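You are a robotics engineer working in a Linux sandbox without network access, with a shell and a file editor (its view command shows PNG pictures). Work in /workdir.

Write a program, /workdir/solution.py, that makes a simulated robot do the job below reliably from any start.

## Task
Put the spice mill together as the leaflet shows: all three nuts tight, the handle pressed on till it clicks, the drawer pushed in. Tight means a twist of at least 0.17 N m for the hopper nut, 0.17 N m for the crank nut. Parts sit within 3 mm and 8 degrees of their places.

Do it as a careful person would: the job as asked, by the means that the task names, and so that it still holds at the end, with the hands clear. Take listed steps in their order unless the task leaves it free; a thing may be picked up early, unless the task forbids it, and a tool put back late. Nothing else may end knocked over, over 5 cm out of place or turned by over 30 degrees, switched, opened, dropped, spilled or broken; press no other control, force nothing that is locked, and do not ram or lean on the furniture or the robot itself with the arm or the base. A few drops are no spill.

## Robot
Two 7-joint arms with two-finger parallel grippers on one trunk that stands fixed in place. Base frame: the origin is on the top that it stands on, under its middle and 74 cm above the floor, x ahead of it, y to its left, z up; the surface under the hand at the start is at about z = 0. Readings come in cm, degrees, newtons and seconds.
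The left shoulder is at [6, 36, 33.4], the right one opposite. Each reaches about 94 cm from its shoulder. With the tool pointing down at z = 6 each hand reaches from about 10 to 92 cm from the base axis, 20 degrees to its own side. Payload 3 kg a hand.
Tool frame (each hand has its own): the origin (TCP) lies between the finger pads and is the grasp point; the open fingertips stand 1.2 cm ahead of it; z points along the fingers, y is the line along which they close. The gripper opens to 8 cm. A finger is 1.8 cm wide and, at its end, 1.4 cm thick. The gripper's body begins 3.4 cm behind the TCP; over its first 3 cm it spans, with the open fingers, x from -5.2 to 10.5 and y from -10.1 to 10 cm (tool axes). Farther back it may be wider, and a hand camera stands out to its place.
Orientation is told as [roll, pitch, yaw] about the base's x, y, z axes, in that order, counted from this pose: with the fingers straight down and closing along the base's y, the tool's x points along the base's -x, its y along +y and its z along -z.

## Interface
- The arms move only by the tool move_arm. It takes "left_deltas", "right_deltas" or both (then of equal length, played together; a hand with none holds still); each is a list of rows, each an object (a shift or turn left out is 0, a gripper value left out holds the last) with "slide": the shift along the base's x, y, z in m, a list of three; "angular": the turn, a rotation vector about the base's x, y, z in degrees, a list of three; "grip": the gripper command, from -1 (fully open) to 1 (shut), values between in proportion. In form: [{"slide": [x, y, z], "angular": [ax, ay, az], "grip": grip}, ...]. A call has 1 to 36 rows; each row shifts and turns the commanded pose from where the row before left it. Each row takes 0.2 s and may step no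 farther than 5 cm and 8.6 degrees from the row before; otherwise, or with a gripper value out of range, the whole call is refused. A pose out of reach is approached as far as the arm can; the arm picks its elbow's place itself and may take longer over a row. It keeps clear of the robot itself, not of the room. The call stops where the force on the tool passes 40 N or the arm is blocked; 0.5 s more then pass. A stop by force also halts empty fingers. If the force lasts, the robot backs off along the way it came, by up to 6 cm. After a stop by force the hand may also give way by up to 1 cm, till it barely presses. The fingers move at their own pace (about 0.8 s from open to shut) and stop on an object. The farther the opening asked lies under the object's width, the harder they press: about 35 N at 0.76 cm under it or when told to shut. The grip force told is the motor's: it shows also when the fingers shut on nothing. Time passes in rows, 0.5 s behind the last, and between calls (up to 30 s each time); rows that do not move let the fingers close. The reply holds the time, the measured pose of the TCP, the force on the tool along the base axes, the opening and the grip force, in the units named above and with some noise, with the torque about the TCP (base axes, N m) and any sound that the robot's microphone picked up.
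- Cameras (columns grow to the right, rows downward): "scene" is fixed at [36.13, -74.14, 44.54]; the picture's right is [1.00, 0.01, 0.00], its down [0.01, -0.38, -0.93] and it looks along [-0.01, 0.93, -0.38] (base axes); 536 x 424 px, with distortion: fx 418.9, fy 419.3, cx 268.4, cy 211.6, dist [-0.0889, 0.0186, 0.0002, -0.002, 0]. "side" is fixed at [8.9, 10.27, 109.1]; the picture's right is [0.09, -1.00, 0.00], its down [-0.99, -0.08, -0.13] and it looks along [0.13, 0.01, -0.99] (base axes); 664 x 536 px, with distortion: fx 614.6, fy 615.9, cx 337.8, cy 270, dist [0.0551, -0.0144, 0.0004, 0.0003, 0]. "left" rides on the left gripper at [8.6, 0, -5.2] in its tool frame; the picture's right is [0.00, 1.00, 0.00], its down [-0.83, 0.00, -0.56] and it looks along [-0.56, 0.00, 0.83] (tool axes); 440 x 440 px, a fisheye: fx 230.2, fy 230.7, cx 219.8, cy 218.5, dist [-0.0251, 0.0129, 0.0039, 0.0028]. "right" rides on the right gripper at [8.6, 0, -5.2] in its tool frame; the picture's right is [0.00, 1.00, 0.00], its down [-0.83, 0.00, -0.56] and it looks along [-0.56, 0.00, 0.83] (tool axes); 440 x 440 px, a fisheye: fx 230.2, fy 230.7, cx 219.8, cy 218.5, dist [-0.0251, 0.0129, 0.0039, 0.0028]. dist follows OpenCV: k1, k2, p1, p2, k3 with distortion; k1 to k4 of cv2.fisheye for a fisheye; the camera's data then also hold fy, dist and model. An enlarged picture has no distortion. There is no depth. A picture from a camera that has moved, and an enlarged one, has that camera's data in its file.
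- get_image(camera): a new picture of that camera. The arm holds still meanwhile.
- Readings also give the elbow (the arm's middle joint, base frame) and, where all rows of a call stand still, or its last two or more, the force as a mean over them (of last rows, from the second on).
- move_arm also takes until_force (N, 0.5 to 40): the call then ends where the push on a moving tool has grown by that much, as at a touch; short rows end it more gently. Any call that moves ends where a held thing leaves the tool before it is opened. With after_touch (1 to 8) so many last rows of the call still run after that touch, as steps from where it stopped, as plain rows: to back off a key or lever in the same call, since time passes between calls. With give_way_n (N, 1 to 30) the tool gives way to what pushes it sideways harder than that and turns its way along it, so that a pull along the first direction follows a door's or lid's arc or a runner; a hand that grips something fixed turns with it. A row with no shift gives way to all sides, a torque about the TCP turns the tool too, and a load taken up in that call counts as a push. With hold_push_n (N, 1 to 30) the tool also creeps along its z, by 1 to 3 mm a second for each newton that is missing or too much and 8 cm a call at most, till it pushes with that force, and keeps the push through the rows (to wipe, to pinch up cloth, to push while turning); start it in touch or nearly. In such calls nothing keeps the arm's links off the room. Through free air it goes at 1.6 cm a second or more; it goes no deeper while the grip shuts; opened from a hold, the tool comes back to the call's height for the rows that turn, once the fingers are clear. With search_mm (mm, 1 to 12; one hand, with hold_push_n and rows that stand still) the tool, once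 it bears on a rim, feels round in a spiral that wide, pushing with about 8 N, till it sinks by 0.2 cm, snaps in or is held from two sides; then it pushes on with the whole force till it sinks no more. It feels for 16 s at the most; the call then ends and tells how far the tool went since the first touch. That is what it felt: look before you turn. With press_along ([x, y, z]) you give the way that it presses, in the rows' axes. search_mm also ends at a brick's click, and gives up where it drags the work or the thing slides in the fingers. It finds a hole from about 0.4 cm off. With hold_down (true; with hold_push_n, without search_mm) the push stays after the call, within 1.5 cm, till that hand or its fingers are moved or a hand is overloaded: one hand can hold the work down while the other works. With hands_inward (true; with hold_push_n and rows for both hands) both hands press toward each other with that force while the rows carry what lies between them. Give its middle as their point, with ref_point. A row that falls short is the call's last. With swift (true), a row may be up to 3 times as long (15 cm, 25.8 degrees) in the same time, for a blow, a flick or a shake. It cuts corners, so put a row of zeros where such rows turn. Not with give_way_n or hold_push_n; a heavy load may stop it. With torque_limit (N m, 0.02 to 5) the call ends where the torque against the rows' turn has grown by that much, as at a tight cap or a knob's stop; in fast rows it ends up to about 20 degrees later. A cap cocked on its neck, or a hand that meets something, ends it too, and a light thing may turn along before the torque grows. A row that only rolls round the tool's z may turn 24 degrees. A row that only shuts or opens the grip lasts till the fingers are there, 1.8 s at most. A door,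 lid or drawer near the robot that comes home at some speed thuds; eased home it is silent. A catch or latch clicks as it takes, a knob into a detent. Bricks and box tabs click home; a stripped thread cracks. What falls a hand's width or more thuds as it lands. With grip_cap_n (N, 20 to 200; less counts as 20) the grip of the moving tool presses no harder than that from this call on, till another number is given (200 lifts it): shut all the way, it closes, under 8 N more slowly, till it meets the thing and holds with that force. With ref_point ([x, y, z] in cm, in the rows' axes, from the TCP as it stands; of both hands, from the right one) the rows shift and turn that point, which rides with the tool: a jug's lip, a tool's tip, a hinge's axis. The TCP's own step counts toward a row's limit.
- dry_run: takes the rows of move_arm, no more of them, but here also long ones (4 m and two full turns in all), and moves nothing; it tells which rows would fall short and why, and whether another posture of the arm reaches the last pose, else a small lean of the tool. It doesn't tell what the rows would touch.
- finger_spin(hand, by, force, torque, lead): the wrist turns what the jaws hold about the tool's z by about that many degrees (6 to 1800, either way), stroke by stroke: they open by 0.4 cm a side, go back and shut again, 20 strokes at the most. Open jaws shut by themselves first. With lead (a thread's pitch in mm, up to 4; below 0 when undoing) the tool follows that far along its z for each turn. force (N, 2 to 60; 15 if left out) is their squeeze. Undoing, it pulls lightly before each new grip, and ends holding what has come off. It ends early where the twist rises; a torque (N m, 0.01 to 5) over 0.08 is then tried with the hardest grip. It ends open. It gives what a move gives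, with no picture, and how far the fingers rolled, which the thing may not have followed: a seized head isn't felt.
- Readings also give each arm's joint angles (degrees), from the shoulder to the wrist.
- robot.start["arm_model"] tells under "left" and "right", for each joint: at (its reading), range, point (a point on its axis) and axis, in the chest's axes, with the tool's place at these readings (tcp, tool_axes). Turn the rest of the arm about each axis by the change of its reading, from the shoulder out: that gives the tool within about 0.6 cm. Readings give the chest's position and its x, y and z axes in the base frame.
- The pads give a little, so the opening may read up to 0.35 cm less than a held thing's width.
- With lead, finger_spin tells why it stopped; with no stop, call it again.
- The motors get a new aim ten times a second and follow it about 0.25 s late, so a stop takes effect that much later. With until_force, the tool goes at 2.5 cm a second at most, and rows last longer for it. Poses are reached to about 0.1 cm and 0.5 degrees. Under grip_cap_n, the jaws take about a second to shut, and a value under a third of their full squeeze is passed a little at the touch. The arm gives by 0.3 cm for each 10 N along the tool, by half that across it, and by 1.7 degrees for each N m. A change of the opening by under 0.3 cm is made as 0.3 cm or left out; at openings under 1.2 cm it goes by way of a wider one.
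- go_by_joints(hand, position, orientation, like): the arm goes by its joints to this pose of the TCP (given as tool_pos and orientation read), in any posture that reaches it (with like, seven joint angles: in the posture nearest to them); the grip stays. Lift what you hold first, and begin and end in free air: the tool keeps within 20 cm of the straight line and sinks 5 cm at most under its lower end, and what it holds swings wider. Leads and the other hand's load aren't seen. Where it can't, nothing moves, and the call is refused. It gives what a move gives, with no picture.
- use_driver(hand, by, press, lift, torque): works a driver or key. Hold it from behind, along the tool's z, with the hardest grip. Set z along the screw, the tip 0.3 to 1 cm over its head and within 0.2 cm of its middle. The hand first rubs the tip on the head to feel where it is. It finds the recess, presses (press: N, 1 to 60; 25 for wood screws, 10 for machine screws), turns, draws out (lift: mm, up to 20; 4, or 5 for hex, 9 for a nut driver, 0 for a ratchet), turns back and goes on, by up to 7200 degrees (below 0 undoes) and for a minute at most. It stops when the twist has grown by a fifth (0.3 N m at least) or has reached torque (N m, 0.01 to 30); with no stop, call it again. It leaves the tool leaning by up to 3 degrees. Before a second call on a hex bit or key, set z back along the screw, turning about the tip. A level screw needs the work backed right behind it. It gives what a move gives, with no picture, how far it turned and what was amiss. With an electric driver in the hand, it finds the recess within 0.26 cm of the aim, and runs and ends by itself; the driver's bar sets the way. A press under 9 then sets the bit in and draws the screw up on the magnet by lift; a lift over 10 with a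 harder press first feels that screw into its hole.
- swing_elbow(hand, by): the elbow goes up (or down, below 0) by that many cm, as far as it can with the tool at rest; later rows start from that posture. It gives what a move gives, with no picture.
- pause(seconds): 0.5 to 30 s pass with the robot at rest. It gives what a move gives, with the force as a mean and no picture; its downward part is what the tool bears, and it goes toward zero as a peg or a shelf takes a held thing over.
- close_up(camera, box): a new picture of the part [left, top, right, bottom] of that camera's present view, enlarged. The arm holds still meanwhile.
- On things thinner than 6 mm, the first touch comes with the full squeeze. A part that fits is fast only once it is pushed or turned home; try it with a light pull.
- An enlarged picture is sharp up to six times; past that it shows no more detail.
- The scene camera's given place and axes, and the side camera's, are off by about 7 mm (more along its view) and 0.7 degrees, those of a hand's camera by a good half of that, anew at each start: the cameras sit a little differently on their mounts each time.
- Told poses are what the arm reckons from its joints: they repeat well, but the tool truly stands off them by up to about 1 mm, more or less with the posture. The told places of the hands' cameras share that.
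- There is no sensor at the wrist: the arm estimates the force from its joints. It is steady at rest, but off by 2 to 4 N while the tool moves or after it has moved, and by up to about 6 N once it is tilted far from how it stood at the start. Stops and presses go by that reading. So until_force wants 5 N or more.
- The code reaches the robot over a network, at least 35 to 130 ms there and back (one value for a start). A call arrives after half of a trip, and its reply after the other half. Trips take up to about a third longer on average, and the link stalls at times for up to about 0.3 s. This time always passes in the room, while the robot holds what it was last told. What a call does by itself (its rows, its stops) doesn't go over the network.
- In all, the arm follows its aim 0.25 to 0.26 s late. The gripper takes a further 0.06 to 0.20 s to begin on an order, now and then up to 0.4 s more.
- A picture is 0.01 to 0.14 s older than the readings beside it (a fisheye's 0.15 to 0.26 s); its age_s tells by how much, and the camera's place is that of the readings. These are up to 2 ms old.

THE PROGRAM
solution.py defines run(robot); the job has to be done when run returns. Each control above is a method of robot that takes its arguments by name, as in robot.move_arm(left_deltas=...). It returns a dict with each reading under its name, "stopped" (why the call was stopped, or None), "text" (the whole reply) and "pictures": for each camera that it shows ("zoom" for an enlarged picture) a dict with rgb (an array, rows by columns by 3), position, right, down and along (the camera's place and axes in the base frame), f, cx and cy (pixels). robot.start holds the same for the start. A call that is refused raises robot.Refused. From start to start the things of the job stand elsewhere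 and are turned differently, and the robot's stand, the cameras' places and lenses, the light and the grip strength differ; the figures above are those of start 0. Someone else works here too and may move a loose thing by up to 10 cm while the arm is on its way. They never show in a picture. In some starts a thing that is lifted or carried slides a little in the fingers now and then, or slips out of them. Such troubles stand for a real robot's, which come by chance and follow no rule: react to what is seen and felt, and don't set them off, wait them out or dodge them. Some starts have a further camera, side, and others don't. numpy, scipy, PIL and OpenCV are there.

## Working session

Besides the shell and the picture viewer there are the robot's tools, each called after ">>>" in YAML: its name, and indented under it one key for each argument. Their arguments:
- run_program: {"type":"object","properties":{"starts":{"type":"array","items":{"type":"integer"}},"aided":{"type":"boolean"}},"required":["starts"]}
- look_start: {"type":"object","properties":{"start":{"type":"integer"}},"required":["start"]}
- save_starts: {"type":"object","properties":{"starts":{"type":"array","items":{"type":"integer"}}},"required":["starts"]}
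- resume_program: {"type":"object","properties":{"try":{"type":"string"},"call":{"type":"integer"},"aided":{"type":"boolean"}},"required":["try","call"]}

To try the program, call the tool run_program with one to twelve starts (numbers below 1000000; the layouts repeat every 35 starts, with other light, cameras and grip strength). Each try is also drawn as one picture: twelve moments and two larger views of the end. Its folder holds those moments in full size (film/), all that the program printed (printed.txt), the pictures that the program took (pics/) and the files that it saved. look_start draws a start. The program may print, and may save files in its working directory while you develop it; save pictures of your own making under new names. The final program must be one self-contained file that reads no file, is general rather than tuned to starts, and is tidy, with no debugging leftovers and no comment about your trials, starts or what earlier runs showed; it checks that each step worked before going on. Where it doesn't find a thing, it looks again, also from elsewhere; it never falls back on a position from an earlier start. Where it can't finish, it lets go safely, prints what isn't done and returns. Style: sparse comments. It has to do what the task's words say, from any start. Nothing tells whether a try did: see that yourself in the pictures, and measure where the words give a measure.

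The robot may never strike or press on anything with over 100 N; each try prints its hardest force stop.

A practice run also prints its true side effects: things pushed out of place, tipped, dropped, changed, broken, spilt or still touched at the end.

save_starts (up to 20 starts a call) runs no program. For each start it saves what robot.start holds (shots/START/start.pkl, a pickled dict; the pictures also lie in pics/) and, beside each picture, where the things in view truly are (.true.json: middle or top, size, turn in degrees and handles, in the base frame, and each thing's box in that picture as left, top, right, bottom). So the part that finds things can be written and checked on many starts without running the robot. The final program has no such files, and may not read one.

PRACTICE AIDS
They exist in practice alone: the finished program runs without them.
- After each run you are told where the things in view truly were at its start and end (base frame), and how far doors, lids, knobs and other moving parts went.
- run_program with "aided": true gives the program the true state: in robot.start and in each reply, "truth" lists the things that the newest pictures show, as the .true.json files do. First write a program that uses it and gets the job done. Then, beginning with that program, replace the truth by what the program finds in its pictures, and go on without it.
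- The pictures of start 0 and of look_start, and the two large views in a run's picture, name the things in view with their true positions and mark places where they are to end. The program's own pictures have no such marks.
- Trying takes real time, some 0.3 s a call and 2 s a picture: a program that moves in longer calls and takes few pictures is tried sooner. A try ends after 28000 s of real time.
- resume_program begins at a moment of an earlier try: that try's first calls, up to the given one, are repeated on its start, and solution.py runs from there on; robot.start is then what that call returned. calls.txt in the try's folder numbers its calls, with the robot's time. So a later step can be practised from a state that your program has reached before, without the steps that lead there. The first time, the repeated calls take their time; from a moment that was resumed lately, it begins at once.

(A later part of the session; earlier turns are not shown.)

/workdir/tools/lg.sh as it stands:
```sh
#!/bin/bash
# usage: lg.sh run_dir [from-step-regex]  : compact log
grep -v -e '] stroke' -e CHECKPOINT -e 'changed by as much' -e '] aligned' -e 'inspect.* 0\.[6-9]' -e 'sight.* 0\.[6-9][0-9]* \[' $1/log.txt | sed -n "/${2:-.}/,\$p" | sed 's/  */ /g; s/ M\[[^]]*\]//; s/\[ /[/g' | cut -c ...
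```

>>> run_program:
  starts: [186,200,201,203,204,205,209,211,212,213,224,230]

```text
start 186: the program ran to its end; ended at 1707 s after 1151 calls; force stops 0; side effects: none; picture: runs/071_start186/film.png
truly, at the start (base frame, cm): spice mill case middle [26.7, -1.1, 5.3], turned -65.0 degrees; burr spindle middle [42.1, 4.6, 6.2], turned -112.0 degrees; burr ring middle [48.3, 38.7, 1.2], turned 135.0 degrees; mill hopper middle [21.9, 24.7, 2.3], turned -165.0 degrees; spindle collar middle [34.5, 19.2, 0.6], turned -85.0 degrees; mill crank middle [44.5, -6.0, 1.2], turned -72.0 degrees; mill drawer middle [41.6, -23.2, 1.9], turned 165.0 degrees; hopper nut middle [30.6, -23.9, 0.7], turned 6.0 degrees; hopper nut middle [20.0, -23.2, 0.7], turned 82.0 degrees; crank nut middle [34.0, -36.8, 1.0], turned -74.0 degrees; crank handle middle [26.5, -36.8, 1.3], turned -161.0 degrees; mill leaflet middle [60.2, -2.8, 13.3], turned -91.0 degrees; spindle holder middle [42.1, 4.6, 0.9], turned -112.0 degrees
truly, at the end (base frame, cm): spice mill case middle [32.7, -10.8, 5.3], turned -92.0 degrees; burr spindle middle [32.7, -10.8, 10.8], turned -104.0 degrees; burr ring middle [32.7, -10.8, 8.2], turned 88.0 degrees; mill hopper middle [32.7, -10.8, 10.9], turned -92.0 degrees; spindle collar middle [32.6, -10.9, 13.7], turned -132.0 degrees; mill crank middle [32.6, -14.5, 15.4], turned -91.0 degrees; mill drawer middle [30.5, -10.6, 2.9], turned -92.0 degrees; hopper nut middle [32.9, -3.6, 9.7], turned -33.0 degrees; hopper nut middle [32.4, -18.0, 9.7], turned -42.0 degrees; crank nut middle [32.7, -11.0, 16.1], turned 82.0 degrees; crank handle middle [32.5, -18.2, 16.7], turned -59.0 degrees
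the spice mill is together

start 200: the program ran to its end; ended at 1684 s after 1158 calls; force stops 0; side effects: none; picture: runs/071_start200/film.png
truly, at the start (base frame, cm): spice mill case middle [39.3, 10.3, 5.3], turned 103.0 degrees; burr spindle middle [40.9, 27.4, 6.2], turned -54.0 degrees; burr ring middle [37.9, 39.6, 1.2], turned -173.0 degrees; mill hopper middle [21.7, 27.1, 2.3], turned -179.0 degrees; spindle collar middle [49.6, 37.1, 0.6], turned 124.0 degrees; mill crank middle [24.2, -30.4, 1.2], turned -106.0 degrees; mill drawer middle [31.8, -14.3, 1.9], turned -37.0 degrees; hopper nut middle [23.5, -1.7, 0.7], turned -179.0 degrees; hopper nut middle [34.1, -31.4, 0.7], turned -6.0 degrees; crank nut middle [27.3, 10.3, 1.0], turned 100.0 degrees; crank handle middle [13.6, -14.3, 1.3], turned 62.0 degrees; mill leaflet middle [60.5, -5.4, 13.3], turned -86.0 degrees; spindle holder middle [40.9, 27.4, 0.9], turned -54.0 degrees
truly, at the end (base frame, cm): spice mill case middle [27.5, 0.1, 5.3], turned 101.0 degrees; burr spindle middle [27.4, 0.2, 10.8], turned 3.0 degrees; burr ring middle [27.4, 0.2, 8.2], turned 162.0 degrees; mill hopper middle [27.4, 0.1, 10.9], turned 102.0 degrees; spindle collar middle [27.4, 0.2, 13.7], turned 0.0 degrees; mill crank middle [26.7, 3.7, 15.5], turned 101.0 degrees; mill drawer middle [29.6, 0.6, 2.9], turned 101.0 degrees; hopper nut middle [26.0, 7.2, 9.7], turned 166.0 degrees; hopper nut middle [28.9, -6.9, 9.7], turned -49.0 degrees; crank nut middle [27.4, 0.2, 16.1], turned 54.0 degrees; crank handle middle [26.0, 7.3, 16.8], turned 35.0 degrees
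trying again: the hopper nut slipped out of the fingers
trying again: the crank does not go in
the spice mill is together

start 201: the program ran to its end; ended at 1491 s after 1025 calls; force stops 0; side effects: none; picture: runs/071_start201/film.png
truly, at the start (base frame, cm): spice mill case middle [36.0, 17.6, 5.3], turned -90.0 degrees; burr spindle middle [39.2, 33.5, 6.2], turned -92.0 degrees; burr ring middle [47.4, 28.7, 1.2], turned -37.0 degrees; mill hopper middle [21.9, 39.8, 2.3], turned -21.0 degrees; spindle collar middle [12.7, 53.4, 0.6], turned -87.0 degrees; mill crank middle [18.2, 11.8, 1.2], turned 59.0 degrees; mill drawer middle [38.6, -6.4, 1.9], turned 91.0 degrees; hopper nut middle [23.6, 4.0, 0.7], turned 53.0 degrees; hopper nut middle [10.2, -18.2, 0.7], turned -152.0 degrees; crank nut middle [26.8, -28.2, 1.0], turned -170.0 degrees; crank handle middle [20.0, -1.6, 1.3], turned 147.0 degrees; mill leaflet middle [62.9, 16.6, 13.3], turned -90.0 degrees; spindle holder middle [39.2, 33.5, 0.9], turned -92.0 degrees
truly, at the end (base frame, cm): spice mill case middle [35.9, 17.6, 5.3], turned -89.0 degrees; burr spindle middle [35.9, 17.6, 10.8], turned 173.0 degrees; burr ring middle [35.9, 17.6, 8.2], turned -150.0 degrees; mill hopper middle [35.9, 17.7, 10.9], turned -89.0 degrees; spindle collar middle [35.9, 17.6, 13.7], turned -111.0 degrees; mill crank middle [36.0, 14.0, 15.5], turned -88.0 degrees; mill drawer middle [33.7, 17.7, 2.9], turned -89.0 degrees; hopper nut middle [35.8, 24.8, 9.7], turned 111.0 degrees; hopper nut middle [35.9, 10.4, 9.7], turned -128.0 degrees; crank nut middle [35.9, 17.6, 16.1], turned -55.0 degrees; crank handle middle [36.1, 10.4, 16.9], turned -51.0 degrees
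trying again: the hopper nut is not where it was
trying again: the hopper nut slipped out of the fingers
the spice mill is together

start 203: the program ran to its end; ended at 1390 s after 1010 calls; force stops 0; side effects: none; picture: runs/071_start203/film.png
truly, at the start (base frame, cm): spice mill case middle [37.8, -0.4, 5.3], turned -151.0 degrees; burr spindle middle [38.2, 20.8, 6.2], turned -59.0 degrees; burr ring middle [11.1, -3.1, 1.2], turned -106.0 degrees; mill hopper middle [35.0, 35.0, 2.3], turned -27.0 degrees; spindle collar middle [20.9, 15.4, 0.6], turned -81.0 degrees; mill crank middle [21.9, -23.4, 1.2], turned -133.0 degrees; mill drawer middle [42.4, -21.6, 1.9], turned 7.0 degrees; hopper nut middle [9.8, -18.5, 0.7], turned -87.0 degrees; hopper nut middle [22.6, -1.3, 0.7], turned -103.0 degrees; crank nut middle [35.0, -35.5, 1.0], turned 6.0 degrees; crank handle middle [40.7, -43.8, 1.3], turned 172.0 degrees; mill leaflet middle [62.3, -5.1, 13.3], turned -91.0 degrees; spindle holder middle [38.2, 20.8, 0.9], turned -59.0 degrees
truly, at the end (base frame, cm): spice mill case middle [37.5, -0.3, 5.3], turned -150.0 degrees; burr spindle middle [37.4, -0.3, 10.8], turned -158.0 degrees; burr ring middle [37.5, -0.3, 8.2], turned -90.0 degrees; mill hopper middle [37.5, -0.3, 10.9], turned 30.0 degrees; spindle collar middle [37.4, -0.4, 13.7], turned -177.0 degrees; mill crank middle [34.3, -2.2, 15.5], turned -149.0 degrees; mill drawer middle [36.4, 1.6, 2.9], turned -150.0 degrees; hopper nut middle [31.2, -3.8, 9.7], turned -84.0 degrees; hopper nut middle [43.8, 3.3, 9.7], turned 124.0 degrees; crank nut middle [37.4, -0.4, 16.1], turned 105.0 degrees; crank handle middle [31.2, -4.1, 16.8], turned -18.0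 degrees
trying again: the right hand did not get there: out of reach
the spice mill is together

start 204: the program ran to its end; ended at 1359 s after 962 calls; force stops 0; side effects: none; picture: runs/071_start204/film.png
truly, at the start (base frame, cm): spice mill case middle [17.3, 18.0, 5.3], turned -120.0 degrees; burr spindle middle [30.7, 36.7, 6.2], turned -84.0 degrees; burr ring middle [38.1, 28.4, 1.2], turned -89.0 degrees; mill hopper middle [25.8, 51.9, 2.3], turned 54.0 degrees; spindle collar middle [35.2, 23.0, 0.6], turned -78.0 degrees; mill crank middle [26.8, -19.3, 1.2], turned -62.0 degrees; mill drawer middle [40.4, -0.3, 1.9], turned -100.0 degrees; hopper nut middle [21.4, -6.2, 0.7], turned -102.0 degrees; hopper nut middle [32.9, 10.1, 0.7], turned 152.0 degrees; crank nut middle [15.2, -23.8, 1.0], turned -84.0 degrees; crank handle middle [51.0, -9.9, 1.3], turned -111.0 degrees; mill leaflet middle [64.0, 16.3, 13.3], turned -89.0 degrees; spindle holder middle [30.7, 36.7, 0.9], turned -84.0 degrees
truly, at the end (base frame, cm): spice mill case middle [33.5, 4.0, 5.3], turned -120.0 degrees; burr spindle middle [33.5, 3.9, 10.8], turned -127.0 degrees; burr ring middle [33.5, 4.0, 8.2], turned -60.0 degrees; mill hopper middle [33.5, 4.0, 10.9], turned 60.0 degrees; spindle collar middle [33.5, 3.9, 13.7], turned -151.0 degrees; mill crank middle [31.8, 0.7, 15.5], turned -119.0 degrees; mill drawer middle [31.7, 5.1, 2.9], turned -120.0 degrees; hopper nut middle [29.9, -2.2, 9.7], turned -111.0 degrees; hopper nut middle [37.2, 10.2, 9.7], turned 119.0 degrees; crank nut middle [33.5, 3.9, 16.1], turned 1.0 degrees; crank handle middle [30.1, -2.5, 16.8], turned -36.0 degrees
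the spice mill is together

start 205: the program ran to its end; ended at 1549 s after 1083 calls; force stops 0; side effects: none; picture: runs/071_start205/film.png
truly, at the start (base frame, cm): spice mill case middle [18.8, 14.7, 5.3], turned 166.0 degrees; burr spindle middle [27.6, 35.1, 6.2], turned -84.0 degrees; burr ring middle [40.8, 25.0, 1.2], turned -139.0 degrees; mill hopper middle [40.6, 64.8, 2.3], turned -135.0 degrees; spindle collar middle [28.3, 27.8, 0.6], turned -13.0 degrees; mill crank middle [8.1, -19.5, 1.2], turned -171.0 degrees; mill drawer middle [40.0, 3.1, 1.9], turned -56.0 degrees; hopper nut middle [41.6, 13.8, 0.7], turned -57.0 degrees; hopper nut middle [41.3, -20.6, 0.7], turned 178.0 degrees; crank nut middle [26.3, -6.1, 1.0], turned 69.0 degrees; crank handle middle [39.9, -12.3, 1.3], turned -136.0 degrees; mill leaflet middle [63.9, 22.7, 13.3], turned -90.0 degrees; spindle holder middle [27.6, 35.1, 0.9], turned -84.0 degrees
truly, at the end (base frame, cm): spice mill case middle [26.8, 9.0, 5.3], turned 166.0 degrees; burr spindle middle [26.8, 9.0, 10.8], turned -112.0 degrees; burr ring middle [26.8, 9.0, 8.2], turned 105.0 degrees; mill hopper middle [26.8, 9.0, 10.9], turned 166.0 degrees; spindle collar middle [26.8, 9.0, 13.7], turned -99.0 degrees; mill crank middle [23.2, 9.8, 15.5], turned 166.0 degrees; mill drawer middle [27.3, 11.1, 2.9], turned 166.0 degrees; hopper nut middle [19.8, 10.8, 9.7], turned -99.0 degrees; hopper nut middle [33.7, 7.2, 9.7], turned -178.0 degrees; crank nut middle [26.7, 9.0, 16.1], turned 154.0 degrees; crank handle middle [19.7, 10.7, 16.9], turned -113.0 degrees
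trying again: the burr ring is not where it was
the spice mill is together

start 209: the program ran to its end; ended at 2561 s after 1900 calls; force stops 0; side effects: none; picture: runs/071_start209/film.png
truly, at the start (base frame, cm): spice mill case middle [39.5, 1.3, 5.3], turned 161.0 degrees; burr spindle middle [40.1, 18.0, 6.2], turned -115.0 degrees; burr ring middle [16.2, 22.7, 1.2], turned -19.0 degrees; mill hopper middle [28.0, 31.6, 2.3], turned 103.0 degrees; spindle collar middle [38.5, 38.5, 0.6], turned 139.0 degrees; mill crank middle [20.0, -7.6, 1.2], turned -73.0 degrees; mill drawer middle [33.4, -36.2, 1.9], turned -11.0 degrees; hopper nut middle [19.4, 10.6, 0.7], turned -77.0 degrees; hopper nut middle [47.1, -21.6, 0.7], turned -26.0 degrees; crank nut middle [12.0, 1.7, 1.0], turned 64.0 degrees; crank handle middle [11.3, -14.4, 1.3], turned 70.0 degrees; mill leaflet middle [63.2, 7.2, 13.3], turned -92.0 degrees; spindle holder middle [40.1, 18.0, 0.9], turned -115.0 degrees
truly, at the end (base frame, cm): spice mill case middle [37.6, -8.8, 5.3], turned 160.0 degrees; burr spindle middle [37.5, -8.8, 10.8], turned 62.0 degrees; burr ring middle [37.5, -8.8, 8.2], turned 41.0 degrees; mill hopper middle [37.5, -8.8, 10.9], turned 160.0 degrees; spindle collar middle [37.4, -8.8, 13.7], turned 17.0 degrees; mill crank middle [34.0, -7.6, 15.4], turned 161.0 degrees; mill drawer middle [38.2, -6.7, 2.9], turned 160.0 degrees; hopper nut middle [44.3, -11.2, 9.7], turned -162.0 degrees; hopper nut middle [30.8, -6.4, 9.7], turned -74.0 degrees; crank nut middle [37.4, -8.8, 16.1], turned -57.0 degrees; crank handle middle [30.6, -6.4, 16.8], turned 81.0 degrees
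trying again: the drawer does not go in
trying again: the drawer does not go in
trying again: the drawer does not go in
trying again: the drawer does not go in
trying again: the drawer does not go in
trying again: the drawer does not go in
the spice mill is together

start 211: the program ran to its end; ended at 1918 s after 1337 calls; force stops 1, the hardest at 40 N; side effects: none; picture: runs/071_start211/film.png
truly, at the start (base frame, cm): spice mill case middle [23.2, 7.5, 5.3], turned -50.0 degrees; burr spindle middle [42.9, 13.8, 6.2], turned -77.0 degrees; burr ring middle [49.3, 39.6, 1.2], turned 159.0 degrees; mill hopper middle [23.8, 29.2, 2.3], turned -39.0 degrees; spindle collar middle [27.0, 51.5, 0.6], turned 7.0 degrees; mill crank middle [25.2, -16.4, 1.2], turned -59.0 degrees; mill drawer middle [43.4, -7.2, 1.9], turned -70.0 degrees; hopper nut middle [24.4, -30.1, 0.7], turned 153.0 degrees; hopper nut middle [41.9, 5.6, 0.7], turned 92.0 degrees; crank nut middle [12.6, -8.8, 1.0], turned 35.0 degrees; crank handle middle [15.1, -19.5, 1.3], turned -97.0 degrees; mill leaflet middle [64.1, 8.0, 13.3], turned -91.0 degrees; spindle holder middle [42.9, 13.8, 0.9], turned -77.0 degrees
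truly, at the end (base frame, cm): spice mill case middle [33.1, 3.7, 5.3], turned -54.0 degrees; burr spindle middle [33.1, 3.6, 10.8], turned -60.0 degrees; burr ring middle [33.1, 3.7, 8.2], turned -174.0 degrees; mill hopper middle [33.1, 3.6, 10.9], turned -54.0 degrees; spindle collar middle [33.2, 3.6, 13.7], turned -67.0 degrees; mill crank middle [35.3, 0.7, 15.5], turned -54.0 degrees; mill drawer middle [31.3, 2.5, 2.9], turned -54.0 degrees; hopper nut middle [37.3, -2.1, 9.7], turned 130.0 degrees; hopper nut middle [28.9, 9.5, 9.7], turned 78.0 degrees; crank nut middle [33.2, 3.6, 16.1], turned -67.0 degrees; crank handle middle [37.4, -2.2, 16.8], turned -86.0 degrees
trying again: the burr ring is not where it was
trying again: the fingers met something beside the nut
the spice mill is together

start 212: the program ran to its end; ended at 2172 s after 1494 calls; force stops 0; side effects: none; picture: runs/071_start212/film.png
truly, at the start (base frame, cm): spice mill case middle [39.3, 19.1, 5.3], turned 117.0 degrees; burr spindle middle [42.1, 38.2, 6.2], turned -129.0 degrees; burr ring middle [44.4, 56.5, 1.2], turned 97.0 degrees; mill hopper middle [18.3, 45.1, 2.3], turned 179.0 degrees; spindle collar middle [24.2, 55.7, 0.6], turned -68.0 degrees; mill crank middle [20.7, -32.0, 1.2], turned -78.0 degrees; mill drawer middle [23.3, -3.7, 1.9], turned -96.0 degrees; hopper nut middle [7.5, -12.2, 0.7], turned 105.0 degrees; hopper nut middle [25.6, 12.1, 0.7], turned 161.0 degrees; crank nut middle [34.5, 4.6, 1.0], turned 166.0 degrees; crank handle middle [32.8, -15.2, 1.3], turned -138.0 degrees; mill leaflet middle [62.4, 5.0, 13.3], turned -87.0 degrees; spindle holder middle [42.1, 38.2, 0.9], turned -129.0 degrees
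truly, at the end (base frame, cm): spice mill case middle [27.7, 12.9, 5.3], turned 109.0 degrees; burr spindle middle [27.7, 12.9, 10.8], turned -56.0 degrees; burr ring middle [27.7, 12.9, 8.2], turned 110.0 degrees; mill hopper middle [27.7, 13.0, 10.9], turned 109.0 degrees; spindle collar middle [24.2, 55.7, 0.6], turned -68.0 degrees; mill crank middle [20.7, -32.0, 1.2], turned -78.0 degrees; mill drawer middle [23.3, -3.7, 1.9], turned -96.0 degrees; hopper nut middle [25.3, 19.7, 9.7], turned -159.0 degrees; hopper nut middle [30.1, 6.1, 10.4], turned 130.0 degrees; crank nut middle [48.1, -19.4, 1.0], turned 154.0 degrees; crank handle middle [32.8, -15.2, 1.3], turned -138.0 degrees
trying again: the hopper nut does not sit in its place
trying again: the hopper nut slipped out of the fingers
trying again: the hopper nut is not where it was
trying again: the hopper nut is not where it was
trying again: the hopper nut is not where it was
trying again: the hopper nut is not where it was
trying again: the hopper nut is not where it was
trying again: the hopper nut is not where it was
trying again: the hopper nut is not where it was
trying again: the hopper nut is not where it was
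trying again: the hopper nut is not where it was
trying again: the hopper nut is not where it was
stopping: too many tries
not done: second hopper nut tight, collar on the spindle, crank on the square, crank nut tight, crank along the case, handle pressed on, crank still along the case, drawer pushed in, crank left along the case

start 213: the program ran to its end; ended at 1702 s after 1168 calls; force stops 0; side effects: none; picture: runs/071_start213/film.png
truly, at the start (base frame, cm): spice mill case middle [18.9, 2.8, 5.3], turned 75.0 degrees; burr spindle middle [48.2, 19.4, 6.2], turned -78.0 degrees; burr ring middle [41.9, 2.1, 1.2], turned -160.0 degrees; mill hopper middle [24.8, 43.8, 2.3], turned -104.0 degrees; spindle collar middle [31.3, 19.4, 0.6], turned -54.0 degrees; mill crank middle [5.3, -11.5, 1.2], turned -70.0 degrees; mill drawer middle [31.4, -18.2, 1.9], turned 3.0 degrees; hopper nut middle [31.7, 13.2, 0.7], turned 16.0 degrees; hopper nut middle [43.5, 10.1, 0.7], turned -13.0 degrees; crank nut middle [40.2, -24.0, 1.0], turned -168.0 degrees; crank handle middle [33.9, -1.0, 1.3], turned -168.0 degrees; mill leaflet middle [63.9, 7.8, 13.3], turned -92.0 degrees; spindle holder middle [48.2, 19.4, 0.9], turned -78.0 degrees
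truly, at the end (base frame, cm): spice mill case middle [26.8, 5.1, 5.3], turned 74.0 degrees; burr spindle middle [26.9, 5.2, 10.8], turned -24.0 degrees; burr ring middle [26.8, 5.1, 8.2], turned -166.0 degrees; mill hopper middle [26.9, 5.2, 10.9], turned -106.0 degrees; spindle collar middle [26.9, 5.3, 13.7], turned 146.0 degrees; mill crank middle [27.9, 8.8, 15.4], turned 73.0 degrees; mill drawer middle [28.9, 4.5, 2.9], turned 74.0 degrees; hopper nut middle [28.8, 12.1, 9.7], turned -36.0 degrees; hopper nut middle [24.8, -1.8, 9.7], turned 12.0 degrees; crank nut middle [26.9, 5.3, 16.1], turned 72.0 degrees; crank handle middle [28.9, 12.3, 16.7], turned 61.0 degrees
trying again: the handle is not where it was
the spice mill is together

start 224: the program ran to its end; ended at 1730 s after 1296 calls; force stops 1, the hardest at 40 N; side effects: none; picture: runs/071_start224/film.png
truly, at the start (base frame, cm): spice mill case middle [34.8, 0.0, 5.3], turned -83.0 degrees; burr spindle middle [35.3, 15.2, 6.2], turned -79.0 degrees; burr ring middle [39.5, 40.2, 1.2], turned -130.0 degrees; mill hopper middle [16.5, -8.0, 2.3], turned -85.0 degrees; spindle collar middle [38.0, 33.1, 0.6], turned -48.0 degrees; mill crank middle [20.5, -48.0, 1.2], turned -45.0 degrees; mill drawer middle [44.0, -26.6, 1.9], turned 135.0 degrees; hopper nut middle [47.2, 7.9, 0.7], turned -10.0 degrees; hopper nut middle [21.6, -34.7, 0.7], turned 5.0 degrees; crank nut middle [22.9, -27.3, 1.0], turned 169.0 degrees; crank handle middle [29.7, -19.3, 1.3], turned -167.0 degrees; mill leaflet middle [64.1, -8.6, 13.3], turned -91.0 degrees; spindle holder middle [35.3, 15.2, 0.9], turned -79.0 degrees
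truly, at the end (base frame, cm): spice mill case middle [34.7, 0.1, 5.3], turned -84.0 degrees; burr spindle middle [34.7, 0.0, 10.8], turned 172.0 degrees; burr ring middle [34.7, 0.1, 8.2], turned 156.0 degrees; mill hopper middle [34.7, 0.0, 10.9], turned -84.0 degrees; spindle collar middle [34.8, -0.1, 13.7], turned -151.0 degrees; mill crank middle [35.1, -3.7, 15.4], turned -84.0 degrees; mill drawer middle [32.6, 0.0, 2.9], turned -84.0 degrees; hopper nut middle [34.0, 7.2, 9.7], turned 0.0 degrees; hopper nut middle [35.5, -7.1, 9.7], turned -31.0 degrees; crank nut middle [34.7, -0.1, 16.1], turned -120.0 degrees; crank handle middle [35.5, -7.3, 16.7], turned -34.0 degrees
trying again: the hopper is not where it was
trying again: the fingers met something beside the nut
trying again: the drawer does not go in
the spice mill is together

start 230: the program ran to its end; ended at 1735 s after 1263 calls; force stops 2, the hardest at 40 N; side effects: none; picture: runs/071_start230/film.png
truly, at the start (base frame, cm): spice mill case middle [38.9, -9.5, 5.3], turned -143.0 degrees; burr spindle middle [31.8, 13.2, 6.2], turned -71.0 degrees; burr ring middle [51.5, 30.2, 1.2], turned 28.0 degrees; mill hopper middle [27.5, 31.2, 2.3], turned 82.0 degrees; spindle collar middle [21.2, 7.3, 0.6], turned -127.0 degrees; mill crank middle [21.3, -35.5, 1.2], turned -13.0 degrees; mill drawer middle [31.5, -49.3, 1.9], turned 68.0 degrees; hopper nut middle [19.4, -19.4, 0.7], turned -162.0 degrees; hopper nut middle [18.0, -3.6, 0.7], turned -36.0 degrees; crank nut middle [31.3, -33.1, 1.0], turned -154.0 degrees; crank handle middle [22.3, -28.3, 1.3], turned -5.0 degrees; mill leaflet middle [63.3, -5.4, 13.3], turned -92.0 degrees; spindle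 holder middle [31.8, 13.2, 0.9], turned -71.0 degrees
truly, at the end (base frame, cm): spice mill case middle [38.0, -9.7, 5.3], turned -147.0 degrees; burr spindle middle [38.0, -9.8, 10.8], turned -152.0 degrees; burr ring middle [38.0, -9.7, 8.2], turned -27.0 degrees; mill hopper middle [38.0, -9.8, 10.9], turned 33.0 degrees; spindle collar middle [38.0, -9.8, 13.7], turned 173.0 degrees; mill crank middle [35.0, -11.8, 15.5], turned -146.0 degrees; mill drawer middle [36.8, -8.0, 2.9], turned -147.0 degrees; hopper nut middle [32.0, -13.7, 9.7], turned -179.0 degrees; hopper nut middle [44.1, -5.8, 9.8], turned -22.0 degrees; crank nut middle [38.0, -9.8, 16.1], turned -84.0 degrees; crank handle middle [32.0, -13.9, 16.8], turned 164.0 degrees
trying again: the fingers met something beside the nut
trying again: the fingers met something beside the nut
the spice mill is together
```

```bash
cd /workdir; tools/lg.sh runs/071_start212 "STEP first hopper" 200 | grep -v "twists" | head -70
```

```text
[386s #257] STEP first hopper nut tight
[386s #257] shift hopper nut left 3.07 [7.57 -12.15 1.64] ypr[-20.4 20. 0. ] [46. -28. 0.] ypr[60. 0. 0.]
[407s #265] gripped pos[7.68, -12.1, 1.66] o[-0.1, 20.6, -20.4] F[0.5, -0.2, 0.5] w2.38 g43.4
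[420s #275] put pos[46.04, -28.0, 1.66] o[0.0, 20.8, 39.9] F[-0.3, 0.6, -0.4] w2.38 g43.1
[423s #277] fit plan hopper nut right 2.26 2.4 [0. 0. 1.4] ypr[20. 0. 0.]
[440s #287] gripped pos[45.92, -27.98, 1.4] o[0.2, 0.1, 80.0] F[1.1, 1.4, 0.3] w2.41 g43.0
[446s #292] showing 0.34
[449s #296] showing 0.27
[455s #302] lowered [0.01 -0.02 -0.01] pos[24.03, 23.7, 11.1] o[0.1, 0.1, 157.2] F[0.0, 1.2, 1.8] w2.41 g42.8
[460s #306] offset hopper nut 0.76 [-0.04 0.06 0.53] ypr[0.2 0.2 -0.4]
[647s #422] offset hopper nut 0.77 [0.03 0.01 -0.03] ypr[0.3 -0.3 -0.3]
[648s #423] STEP second hopper nut tight
[648s #423] fit plan hopper nut right 0.6 2.4 [0. 0. 1.4] ypr[140. 0. 0.]
[664s #435] gripped pos[41.89, -1.72, 1.37] o[0.4, 0.1, 110.0] F[0.1, 2.6, 1.2] w2.38 g43.0
[669s #439] showing 0.274
[674s #444] showing 0.22
[678s #450] lowered [0.02 -0. 0.68] pos[30.52, 11.12, 11.66] o[0.5, 0.2, 116.4] F[-0.1, 1.0, -0.1] w2.38 g43.1
[696s #451] move_arm says ['the right tool went since the first touch: [-0.29, -0.36, -0.04]']
[696s #451] felt [-0.28 -0.4 0.02] pos[30.22, 10.72, 11.0] o[0.2, -0.2, 117.3] F[-2.4, 9.9, 8.4] w2.38 g42.7
[700s #455] offset hopper nut 0.18 [0. -0.08 -0.11] ypr[-0.2 0.1 0.1]
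[700s #455] FAILED the hopper nut does not sit in its place
[709s #462] found case 0.79 0.79 True [0.96 0.43 1. ] [27. 17.]
[713s #465] mouth 0.04499999999999982
[713s #465] fit plan hopper nut right 1.21 2.4 [0. -0. 1.35] ypr[100. 0. 0.]
[721s #470] mouth 0.03499999999999981
[730s #477] gripped pos[30.35, 10.69, 11.13] o[-0.5, -0.2, 76.8] F[0.5, 3.0, 1.5] w2.41 g43.2
[732s #478] move_arm says ['stopped in row 6 (right hand): the held thing left the tool; the commanded pose is now the measured one']
[732s #478] WIDTH 2.41 0.0
[732s #478] FAILED the hopper nut slipped out of the fingers
[740s #485] found case 0.77 0.8 True [0.93 0.43 0.98] [28. 13.]
[744s #488] sight hopper nut 0.1 [30.26 10.44 16.65] ypr[-24.1 -8.5 4.2] moved [-0.07 -0.18 -0.67] ypr[-0.4 -8.2 4.3]
[868s #572] fit plan hopper nut right 1.18 2.4 [-0. 0. 1.35] ypr[-160. 0. 0.]
[876s #576] sight hopper nut 0.32 [30.33 11.28 16.91] ypr[-24.3 7.9 3.2] moved [-0.35 0.62 -0.41] ypr[-0.5 8.1 3.2]
[876s #576] FAILED the hopper nut is not where it was
[887s #585] found case 0.78 0.77 True [0.93 0.43 0.99] [28. 13.]
[891s #588] sight hopper nut 0.11 [30.28 10.47 16.67] ypr[-24. -11.3 4.1] moved [-0.07 -0.14 -0.66] ypr[-0.3 -11. 4.1]
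[912s #607] found hopper nut 0.44 0.45 True [0.63 0.63 1. ] [31. -7.]
[1015s #674] fit plan hopper nut right 1.23 2.4 [-0. 0. 1.35] ypr[60. 0. 0.]
[1021s #678] sight hopper nut 0.12 [30.69 10.58 17.38] ypr[-24.9 -19.9 7.4] moved [0.27 0.12 0.06] ypr[-1.2 -19.6 7.5]
[1021s #678] FAILED the hopper nut is not where it was
[1028s #686] found case 0.76 0.74 True [0.94 0.42 0.99] [28. 13.]
[1032s #689] sight hopper nut 0.1 [29.77 10.61 16.93] ypr[-23.1 3.3 14.1] moved [-0.59 -0.22 -0.39] ypr[0.7 3.5 14.1]
[1054s #709] found hopper nut 0.49 0.45 True [0.62 0.49 1. ] [31. -6.]
[1156s #775] fit plan hopper nut right 1.52 2.4 [-0. 0. 1.35] ypr[140. 0. 0.]
[1163s #779] sight hopper nut 0.26 [30.65 10.7 17.42] ypr[-23.4 6.1 9.4] moved [0.18 0.22 0.1 ] ypr[0.4 6.4 9.5]
[1163s #779] FAILED the hopper nut is not where it was
[1172s #788] found case 0.78 0.78 True [0.93 0.42 0.99] [28. 13.]
[1176s #791] sight hopper nut 0.12 [30.27 10.44 16.66] ypr[-24.2 -8.7 4.9] moved [-0.06 -0.18 -0.66] ypr[-0.5 -8.5 4.9]
[1296s #876] fit plan hopper nut right 1.51 2.4 [-0. 0. 1.35] ypr[-160. 0. 0.]
[1303s #880] sight hopper nut 0.33 [30.32 11.28 16.94] ypr[-24.3 7.8 2.9] moved [-0.35 0.62 -0.38] ypr[-0.6 8.1 2.9]
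[1303s #880] FAILED the hopper nut is not where it was
[1314s #889] found case 0.77 0.76 True [0.93 0.42 0.99] [28. 13.]
[1318s #892] sight hopper nut 0.11 [30.1 10.22 16.62] ypr[-22.9 -6.5 -7. ] moved [-0.13 -0.44 -0.7 ] ypr[0.8 -6.3 -7. ]
[1441s #977] fit plan hopper nut right 1.63 2.4 [-0. 0. 1.35] ypr[60. 0. 0.]
[1446s #981] sight hopper nut 0.07 [30.69 11.19 16.95] ypr[-24.4 -15. 5.9] moved [0.02 0.68 -0.37] ypr[-0.7 -14.7 5.9]
[1446s #981] FAILED the hopper nut is not where it was
[1453s #989] found case 0.75 0.74 True [0.94 0.42 0.99] [28. 13.]
[1457s #992] sight hopper nut 0.1 [30.04 10.31 16.95] ypr[-24.5 -13. 6.1] moved [-0.21 -0.38 -0.38] ypr[-0.8 -12.7 6.1]
[1579s #1078] fit plan hopper nut right 1.69 2.4 [-0. 0. 1.35] ypr[-120. 0. 0.]
[1589s #1082] sight hopper nut 0.18 [30.53 9.91 17.29] ypr[-24.2 -14.1 5. ] moved [0.39 -0.56 -0.03] ypr[-0.5 -13.8 5.1]
[1589s #1082] FAILED the hopper nut is not where it was
[1601s #1092] found case 0.76 0.79 True [0.93 0.43 0.99] [28. 13.]
[1605s #1095] sight hopper nut 0.11 [30.31 10.5 16.7 ] ypr[-24.4 -12.4 5.7] moved [-0.05 -0.1 -0.63] ypr[-0.7 -12.1 5.7]
[1627s #1114] found hopper nut 0.47 0.45 True [0.61 0.48 1. ] [32. -6.]
[1728s #1181] fit plan hopper nut right 1.75 2.4 [-0. 0. 1.35] ypr[20. 0. 0.]
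[1734s #1185] sight hopper nut 0.07 [30.37 10.76 17.21] ypr[-24.1 4.8 -11.2] moved [-0.1 0.16 -0.12] ypr[-0.4 5.1 -11.2]
[1734s #1185] FAILED the hopper nut is not where it was
[1740s #1193] found case 0.76 0.76 True [0.94 0.42 0.99] [28. 13.]
[1744s #1196] sight hopper nut 0.1 [29.72 10.34 16.9 ] ypr[-23.1 -6.9 -6. ] moved [-0.53 -0.49 -0.42] ypr[0.6 -6.7 -6. ]
[1872s #1282] fit plan hopper nut right 1.77 2.4 [-0. 0. 1.35] ypr[140. 0. 0.]
```

```bash
cd /workdir; for s in 071_start211 071_start224 071_start230 070_start168 070_start174; do echo == $s; grep -B7 -A3 "FAILED the fingers met something beside" runs/$s/log.txt | sed 's/  */ /g' | cut -c1-230; done
```

```text
== 071_start211
[702s #455] twists [0.09 0.06 0.02 0.03 0.06 0.09 0.12 0.11 0. 0.02 0.06 0.03] 0.06 [3.37, 3.37, 3.37, 3.37, 3.37, 3.37, 3.37, 3.37, 3.37, 3.37, 3.37, 3.37]
[715s #468] twists [ 0.19 0.16 -0.02 0. 0.35 0.27 0.22 0.17 0.04 0.06 0.27 0.21] 0.16 [2.41, 2.41, 2.41, 2.38, 2.38, 2.41, 2.41, 2.41, 2.41, 2.38, 2.38, 2.41]
[718s #470] stroke -28 pos[37.77, -2.08, 10.59] o[0.2, 0.1, 129.3] F[-1.5, -3.5, -0.4] M[0.11, 0.07, 0.09] w2.38 g23.0
[731s #483] twists [ 0.05 0.08 0.04 0.07 0.13 0.11 0.04 0. -0.03 -0.03 0.07 0.07] 0.05 [3.37, 3.37, 3.37, 3.37, 3.37, 3.37, 3.37, 3.37, 3.37, 3.37, 3.37, 3.37]
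[744s #496] twists [0.18 0.16 0.08 0.05 0.23 0.3 0.29 0.12 0.12 0.18 0.22 0.31] 0.19 [2.41, 2.41, 2.41, 2.38, 2.38, 2.41, 2.41, 2.41, 2.41, 2.41, 2.38, 2.41]
[747s #500] sight case 0.62 [33.31 3.43 -0. ] ypr[-50.8 0. 0. ] moved [ 0.14 0. -0.01] ypr[-0.5 0. 0. ]
[762s #509] move_arm says ['stopped in row 11 (right hand): the force on the tool passed its limit at 40 N (the readings are from after the stop); the commanded pose is now the measured one']
[762s #509] FAILED the fingers met something beside the nut
[774s #519] found case 0.77 0.78 True [1. 0.43 1. ] [33. 3.]
[780s #523] sight case 0.76 [33.43 3.31 0.01] ypr[-51.4 0. 0. ] moved [-0.03 -0. 0.01] ypr[0.1 0. 0. ]
[795s #538] twists [ 0.03 -0.1 -0.11 0.03 -0.09 -0.05 -0.06 -0.03 0.05 -0.11 -0.01 -0.02] -0.04 [3.37, 3.37, 3.37, 3.37, 3.37, 3.37, 3.37, 3.37, 3.37, 3.37, 3.37, 3.37]
== 071_start224
[1133s #822] twists [ 0. -0.16 -0.05 -0.08 -0.08 -0.23 -0.12 -0.1 -0.17 -0.18 -0.13 -0.07] -0.11 [3.36, 3.36, 3.36, 3.36, 3.36, 3.36, 3.36, 3.36, 3.36, 3.36, 3.36, 3.36]
[1145s #835] twists [ 0.25 0.32 0.17 -0.01 0.23 0.26 0.36 0.28 0.18 0.14 0.01 0.28] 0.21 [2.38, 2.41, 2.41, 2.38, 2.35, 2.35, 2.38, 2.41, 2.41, 2.38, 2.35, 2.35]
[1149s #837] stroke -27 pos[34.74, -0.0, 16.85] o[-0.1, -0.2, 115.1] F[-0.1, -2.8, 3.1] M[0.14, 0.22, 0.14] w2.38 g34.9
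[1160s #850] twists [-0.1 -0.08 -0.11 -0.14 -0.07 -0.08 -0.13 -0.06 -0.13 -0.02 -0.15 -0.12] -0.1 [3.39, 3.39, 3.39, 3.39, 3.39, 3.39, 3.39, 3.39, 3.39, 3.39, 3.39, 3.39]
[1172s #863] twists [ 0.28 0.36 0.17 0.07 0.12 0.26 0.33 0.23 0.27 0.21 -0.01 0.31] 0.22 [2.38, 2.41, 2.41, 2.38, 2.35, 2.35, 2.35, 2.38, 2.41, 2.38, 2.35, 2.35]
[1174s #867] sight case 0.68 [34.84 0.04 -0.01] ypr[-84.3 0. 0. ] moved [ 0.01 -0.02 -0.01] ypr[0. 0. 0.]
[1185s #874] move_arm says ['stopped in row 11 (right hand): the force on the tool passed its limit at 40 N (the readings are from after the stop); the commanded pose is now the measured one']
[1185s #874] FAILED the fingers met something beside the nut
[1196s #883] found case 0.7 0.72 True [0.97 0.42 1. ] [35. 0.]
[1200s #886] crank 0.48 [ 0.02 0.02 -0. ] ypr[151.2 0.4 -1.5]
[1200s #886] stop left [40.92 3.53 14.1 ] ypr[-150. -60. 0.] [ 14. 27. 7. 113. 40. 87. -148.] 45 [34.86 0.03 16.85] ypr[45. 0. 0.]
== 071_start230
[417s #292] twists [-0.22 -0.01 -0.06 -0.22 -0.1 -0.17 -0.22 -0.07 -0.04 -0.08 -0.07 -0.08] -0.11 [3.4, 3.4, 3.4, 3.4, 3.4, 3.4, 3.4, 3.4, 3.4, 3.4, 3.4, 3.4]
[429s #305] twists [ 0.08 -0.06 0.08 0.14 -0.01 0.03 0.02 -0.1 0.03 0.15 0.08 -0.03] 0.03 [2.42, 2.4, 2.38, 2.4, 2.42, 2.45, 2.42, 2.4, 2.38, 2.4, 2.42, 2.45]
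[433s #307] stroke -27 pos[33.02, -13.78, 10.58] o[0.1, -0.1, 25.2] F[-3.2, 1.1, -0.7] M[0.12, -0.32, 0.19] w2.4 g22.9
[445s #320] twists [-0.16 -0.06 -0.13 -0.1 -0.09 -0.11 -0.12 -0.13 -0.08 -0.1 -0.12 -0.15] -0.11 [3.4, 3.4, 3.4, 3.4, 3.4, 3.4, 3.4, 3.4, 3.4, 3.4, 3.4, 3.4]
[456s #333] twists [-0.02 -0.01 -0.01 0.01 0.21 0.03 0.12 -0.06 -0.22 0.16 0.1 0.1 ] 0.03 [2.45, 2.4, 2.38, 2.4, 2.42, 2.45, 2.45, 2.4, 2.38, 2.4, 2.42, 2.45]
[460s #337] sight case 0.69 [38.85 -9.52 -0.01] ypr[-143.6 0. 0. ] moved [ 0.09 -0.04 0.02] ypr[-0.5 0. 0. ]
[481s #353] move_arm says ['stopped in row 3 (right hand): the force on the tool passed its limit at 40 N (the readings are from after the stop); the commanded pose is now the measured one']
[481s #353] FAILED the fingers met something beside the nut
[488s #361] found case 0.79 0.81 True [0.99 0.45 1. ] [ 39. -10.]
[494s #365] sight case 0.73 [38.7 -9.53 -0.02] ypr[-144.1 0. 0. ] moved [-0.1 0.04 -0.02] ypr[-0.1 0. 0. ]
[508s #380] twists [-0.15 -0.16 -0.14 -0.04 -0.1 -0.02 -0.04 -0.1 0. -0.19 -0.2 -0.06] -0.1 [3.42, 3.42, 3.42, 3.42, 3.42, 3.42, 3.42, 3.42, 3.42, 3.42, 3.42, 3.42]
[520s #393] twists [-0.06 0.05 -0.15 -0.01 0.15 0.08 0.01 -0.04 -0.08 -0.08 0.11 0.11] 0.01 [2.42, 2.42, 2.4, 2.38, 2.4, 2.42, 2.42, 2.42, 2.4, 2.38, 2.38, 2.42]
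[524s #395] stroke -28 pos[32.84, -13.77, 10.6] o[0.0, 0.1, 24.4] F[-3.6, 0.1, -0.1] M[0.16, -0.49, -0.19] w2.38 g23.4
[536s #408] twists [-0.1 -0.17 -0.19 -0.14 -0.07 -0.07 -0.08 0.04 -0.08 -0.11 -0.16 -0.1 ] -0.1 [3.38, 3.38, 3.38, 3.38, 3.38, 3.38, 3.38, 3.38, 3.38, 3.38, 3.38, 3.38]
[548s #421] twists [ 0.11 -0.07 0.01 -0.06 0.13 0.09 -0.06 0. 0.06 0.03 0.13 -0.09] 0.02 [2.42, 2.42, 2.4, 2.38, 2.38, 2.42, 2.42, 2.42, 2.4, 2.38, 2.38, 2.4]
[551s #425] sight case 0.7 [38.68 -9.57 -0.01] ypr[-144.2 0. 0. ] moved [0.04 0.02 0.01] ypr[-0.2 0. 0. ]
[574s #442] move_arm says ['stopped in row 3 (right hand): the force on the tool passed its limit at 40 N (the readings are from after the stop); the commanded pose is now the measured one']
[574s #442] FAILED the fingers met something beside the nut
[579s #448] found case 0.79 0.82 True [0.99 0.45 1. ] [ 38. -10.]
[585s #452] sight case 0.73 [38.56 -9.61 -0.02] ypr[-144.7 0. 0. ] moved [-0.11 0.03 -0.02] ypr[0. 0. 0.]
[602s #471] twists [-0.16 -0.16 -0.06 -0.11 0. -0.13 -0.16 -0.14 -0.06 0. -0.13 -0.1 ] -0.1 [3.4, 3.4, 3.4, 3.4, 3.4, 3.4, 3.4, 3.4, 3.4, 3.4, 3.4, 3.4]
== 070_start168
[441s #303] twists [ 0.07 0.03 0.1 0. 0.13 -0.07 -0.14 0.02 -0.02 0.13 0.09 0.05] 0.03 [3.43, 3.43, 3.43, 3.43, 3.43, 3.43, 3.43, 3.43, 3.43, 3.43, 3.43, 3.43]
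[452s #316] twists [ 0.19 0.2 -0.04 0.02 0.2 0.16 0.14 0.09 0.04 -0.04 0.17 0.3 ] 0.12 [2.46, 2.46, 2.42, 2.38, 2.38, 2.42, 2.46, 2.46, 2.42, 2.38, 2.38, 2.42]
[456s #318] stroke -27 pos[31.44, -3.95, 10.61] o[-0.1, -0.1, -155.3] F[-2.5, 3.7, 1.3] M[-0.11, 0.25, -0.14] w2.38 g22.1
[467s #331] twists [ 0.04 0.03 -0.06 0.05 0.12 -0.01 0.09 0.08 -0.04 -0.02 0.08 -0.11] 0.02 [3.39, 3.39, 3.39, 3.39, 3.39, 3.39, 3.39, 3.39, 3.39, 3.39, 3.39, 3.39]
[479s #344] twists [ 0.24 0.23 0.2 -0.08 0.38 0.21 0.22 0.26 0.03 -0.05 0.34 0.32] 0.19 [2.46, 2.46, 2.42, 2.38, 2.38, 2.42, 2.46, 2.46, 2.42, 2.38, 2.38, 2.42]
[482s #348] sight case 0.75 [37.68 -0.53 0. ] ypr[-151.4 0. 0. ] moved [ 0.18 -0.05 -0. ] ypr[-0.6 0. 0. ]
[512s #372] move_arm says ['stopped in row 4 (left hand): the force on the tool passed its limit at 40 N (the readings are from after the stop); the commanded pose is now the measured one']
[512s #372] FAILED the fingers met something beside the nut
[525s #382] found case 0.79 0.78 True [0.99 0.45 1. ] [37. -1.]
[536s #388] sight case 0.73 [37.53 -0.63 0.02] ypr[-152.6 0. 0. ] moved [0.02 0.1 0.02] ypr[0. 0. 0.]
[551s #405] twists [-0.06 -0.04 0.08 0.12 -0.04 0.02 -0.01 0. -0.02 0.02 0.12 0.06] 0.02 [3.35, 3.35, 3.35, 3.35, 3.35, 3.35, 3.35, 3.35, 3.35, 3.35, 3.35, 3.35]
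== 070_start174
[517s #345] twists [0.03 0.23 0.29 0.25 0.34 0.11 0.07 0.06 0.16 0.34 0.29 0.2 ] 0.2 [2.39, 2.39, 2.39, 2.43, 2.43, 2.43, 2.43, 2.39, 2.39, 2.39, 2.43, 2.43]
[521s #347] stroke -27 pos[32.99, -6.31, 10.54] o[0.2, -0.1, -19.9] F[1.5, 2.6, -0.4] M[-0.08, 0.21, 0.17] w2.43 g25.2
[532s #360] twists [ 0.25 0.08 0.05 0.18 0.04 0.12 0.07 0.21 0.11 0.05 -0.09 0.08] 0.1 [3.42, 3.42, 3.42, 3.42, 3.42, 3.42, 3.42, 3.42, 3.42, 3.42, 3.42, 3.42]
[543s #373] twists [0.35 0.09 0.42 0.24 0.18 0.17 0.17 0.02 0.43 0.36 0.29 0.11] 0.24 [2.43, 2.39, 2.39, 2.39, 2.43, 2.43, 2.43, 2.39, 2.39, 2.39, 2.43, 2.43]
[546s #377] sight case 0.71 [39.78 -8.72 -0.04] ypr[160.4 0. 0. ] moved [ 0.07 -0. -0. ] ypr[-0.3 0. 0. ]
[578s #399] sight case 0.8 [39.56 -8.59 -0.03] ypr[159.9 0. 0. ] moved [ 0.25 -0.05 0.02] ypr[-0.5 0. 0. ]
[603s #418] move_arm says ['stopped in row 11 (left hand): the force on the tool passed its limit at 40 N (the readings are from after the stop); the commanded pose is now the measured one']
[603s #418] FAILED the fingers met something beside the nut
[611s #426] found case 0.8 0.84 True [0.92 0.44 1. ] [39. -9.]
[617s #430] sight case 0.71 [39.45 -8.55 -0.04] ypr[158.7 0. 0. ] moved [-0.11 -0. -0.04] ypr[-0.1 0. 0. ]
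[634s #449] twists [ 0.12 0.09 0.06 0.13 0. 0.12 0.05 0.12 0.14 0.12 -0.04 0.05] 0.08 [3.34, 3.34, 3.34, 3.34, 3.34, 3.34, 3.34, 3.34, 3.34, 3.34, 3.34, 3.34]
```

```bash
cd /workdir; for f in runs/0[5-7]*/log.txt; do awk -v f=${f:5:12} '/gripped/{g=$0; n=0; insp=0} /inspect/{insp++} /showing|aligned/{n=1} /says.*left the tool/{t=$1; call=$3} /FAILED.*slipped/{split(g,a," "); print f, $1, call, $5,$6, "grippedat", a[1], "insp",insp, "atmill",n}' $f; done | column -t; grep -c . runs/0[5-7]*/log.txt | wc -l
```

```text
82bash: column: command not found
```

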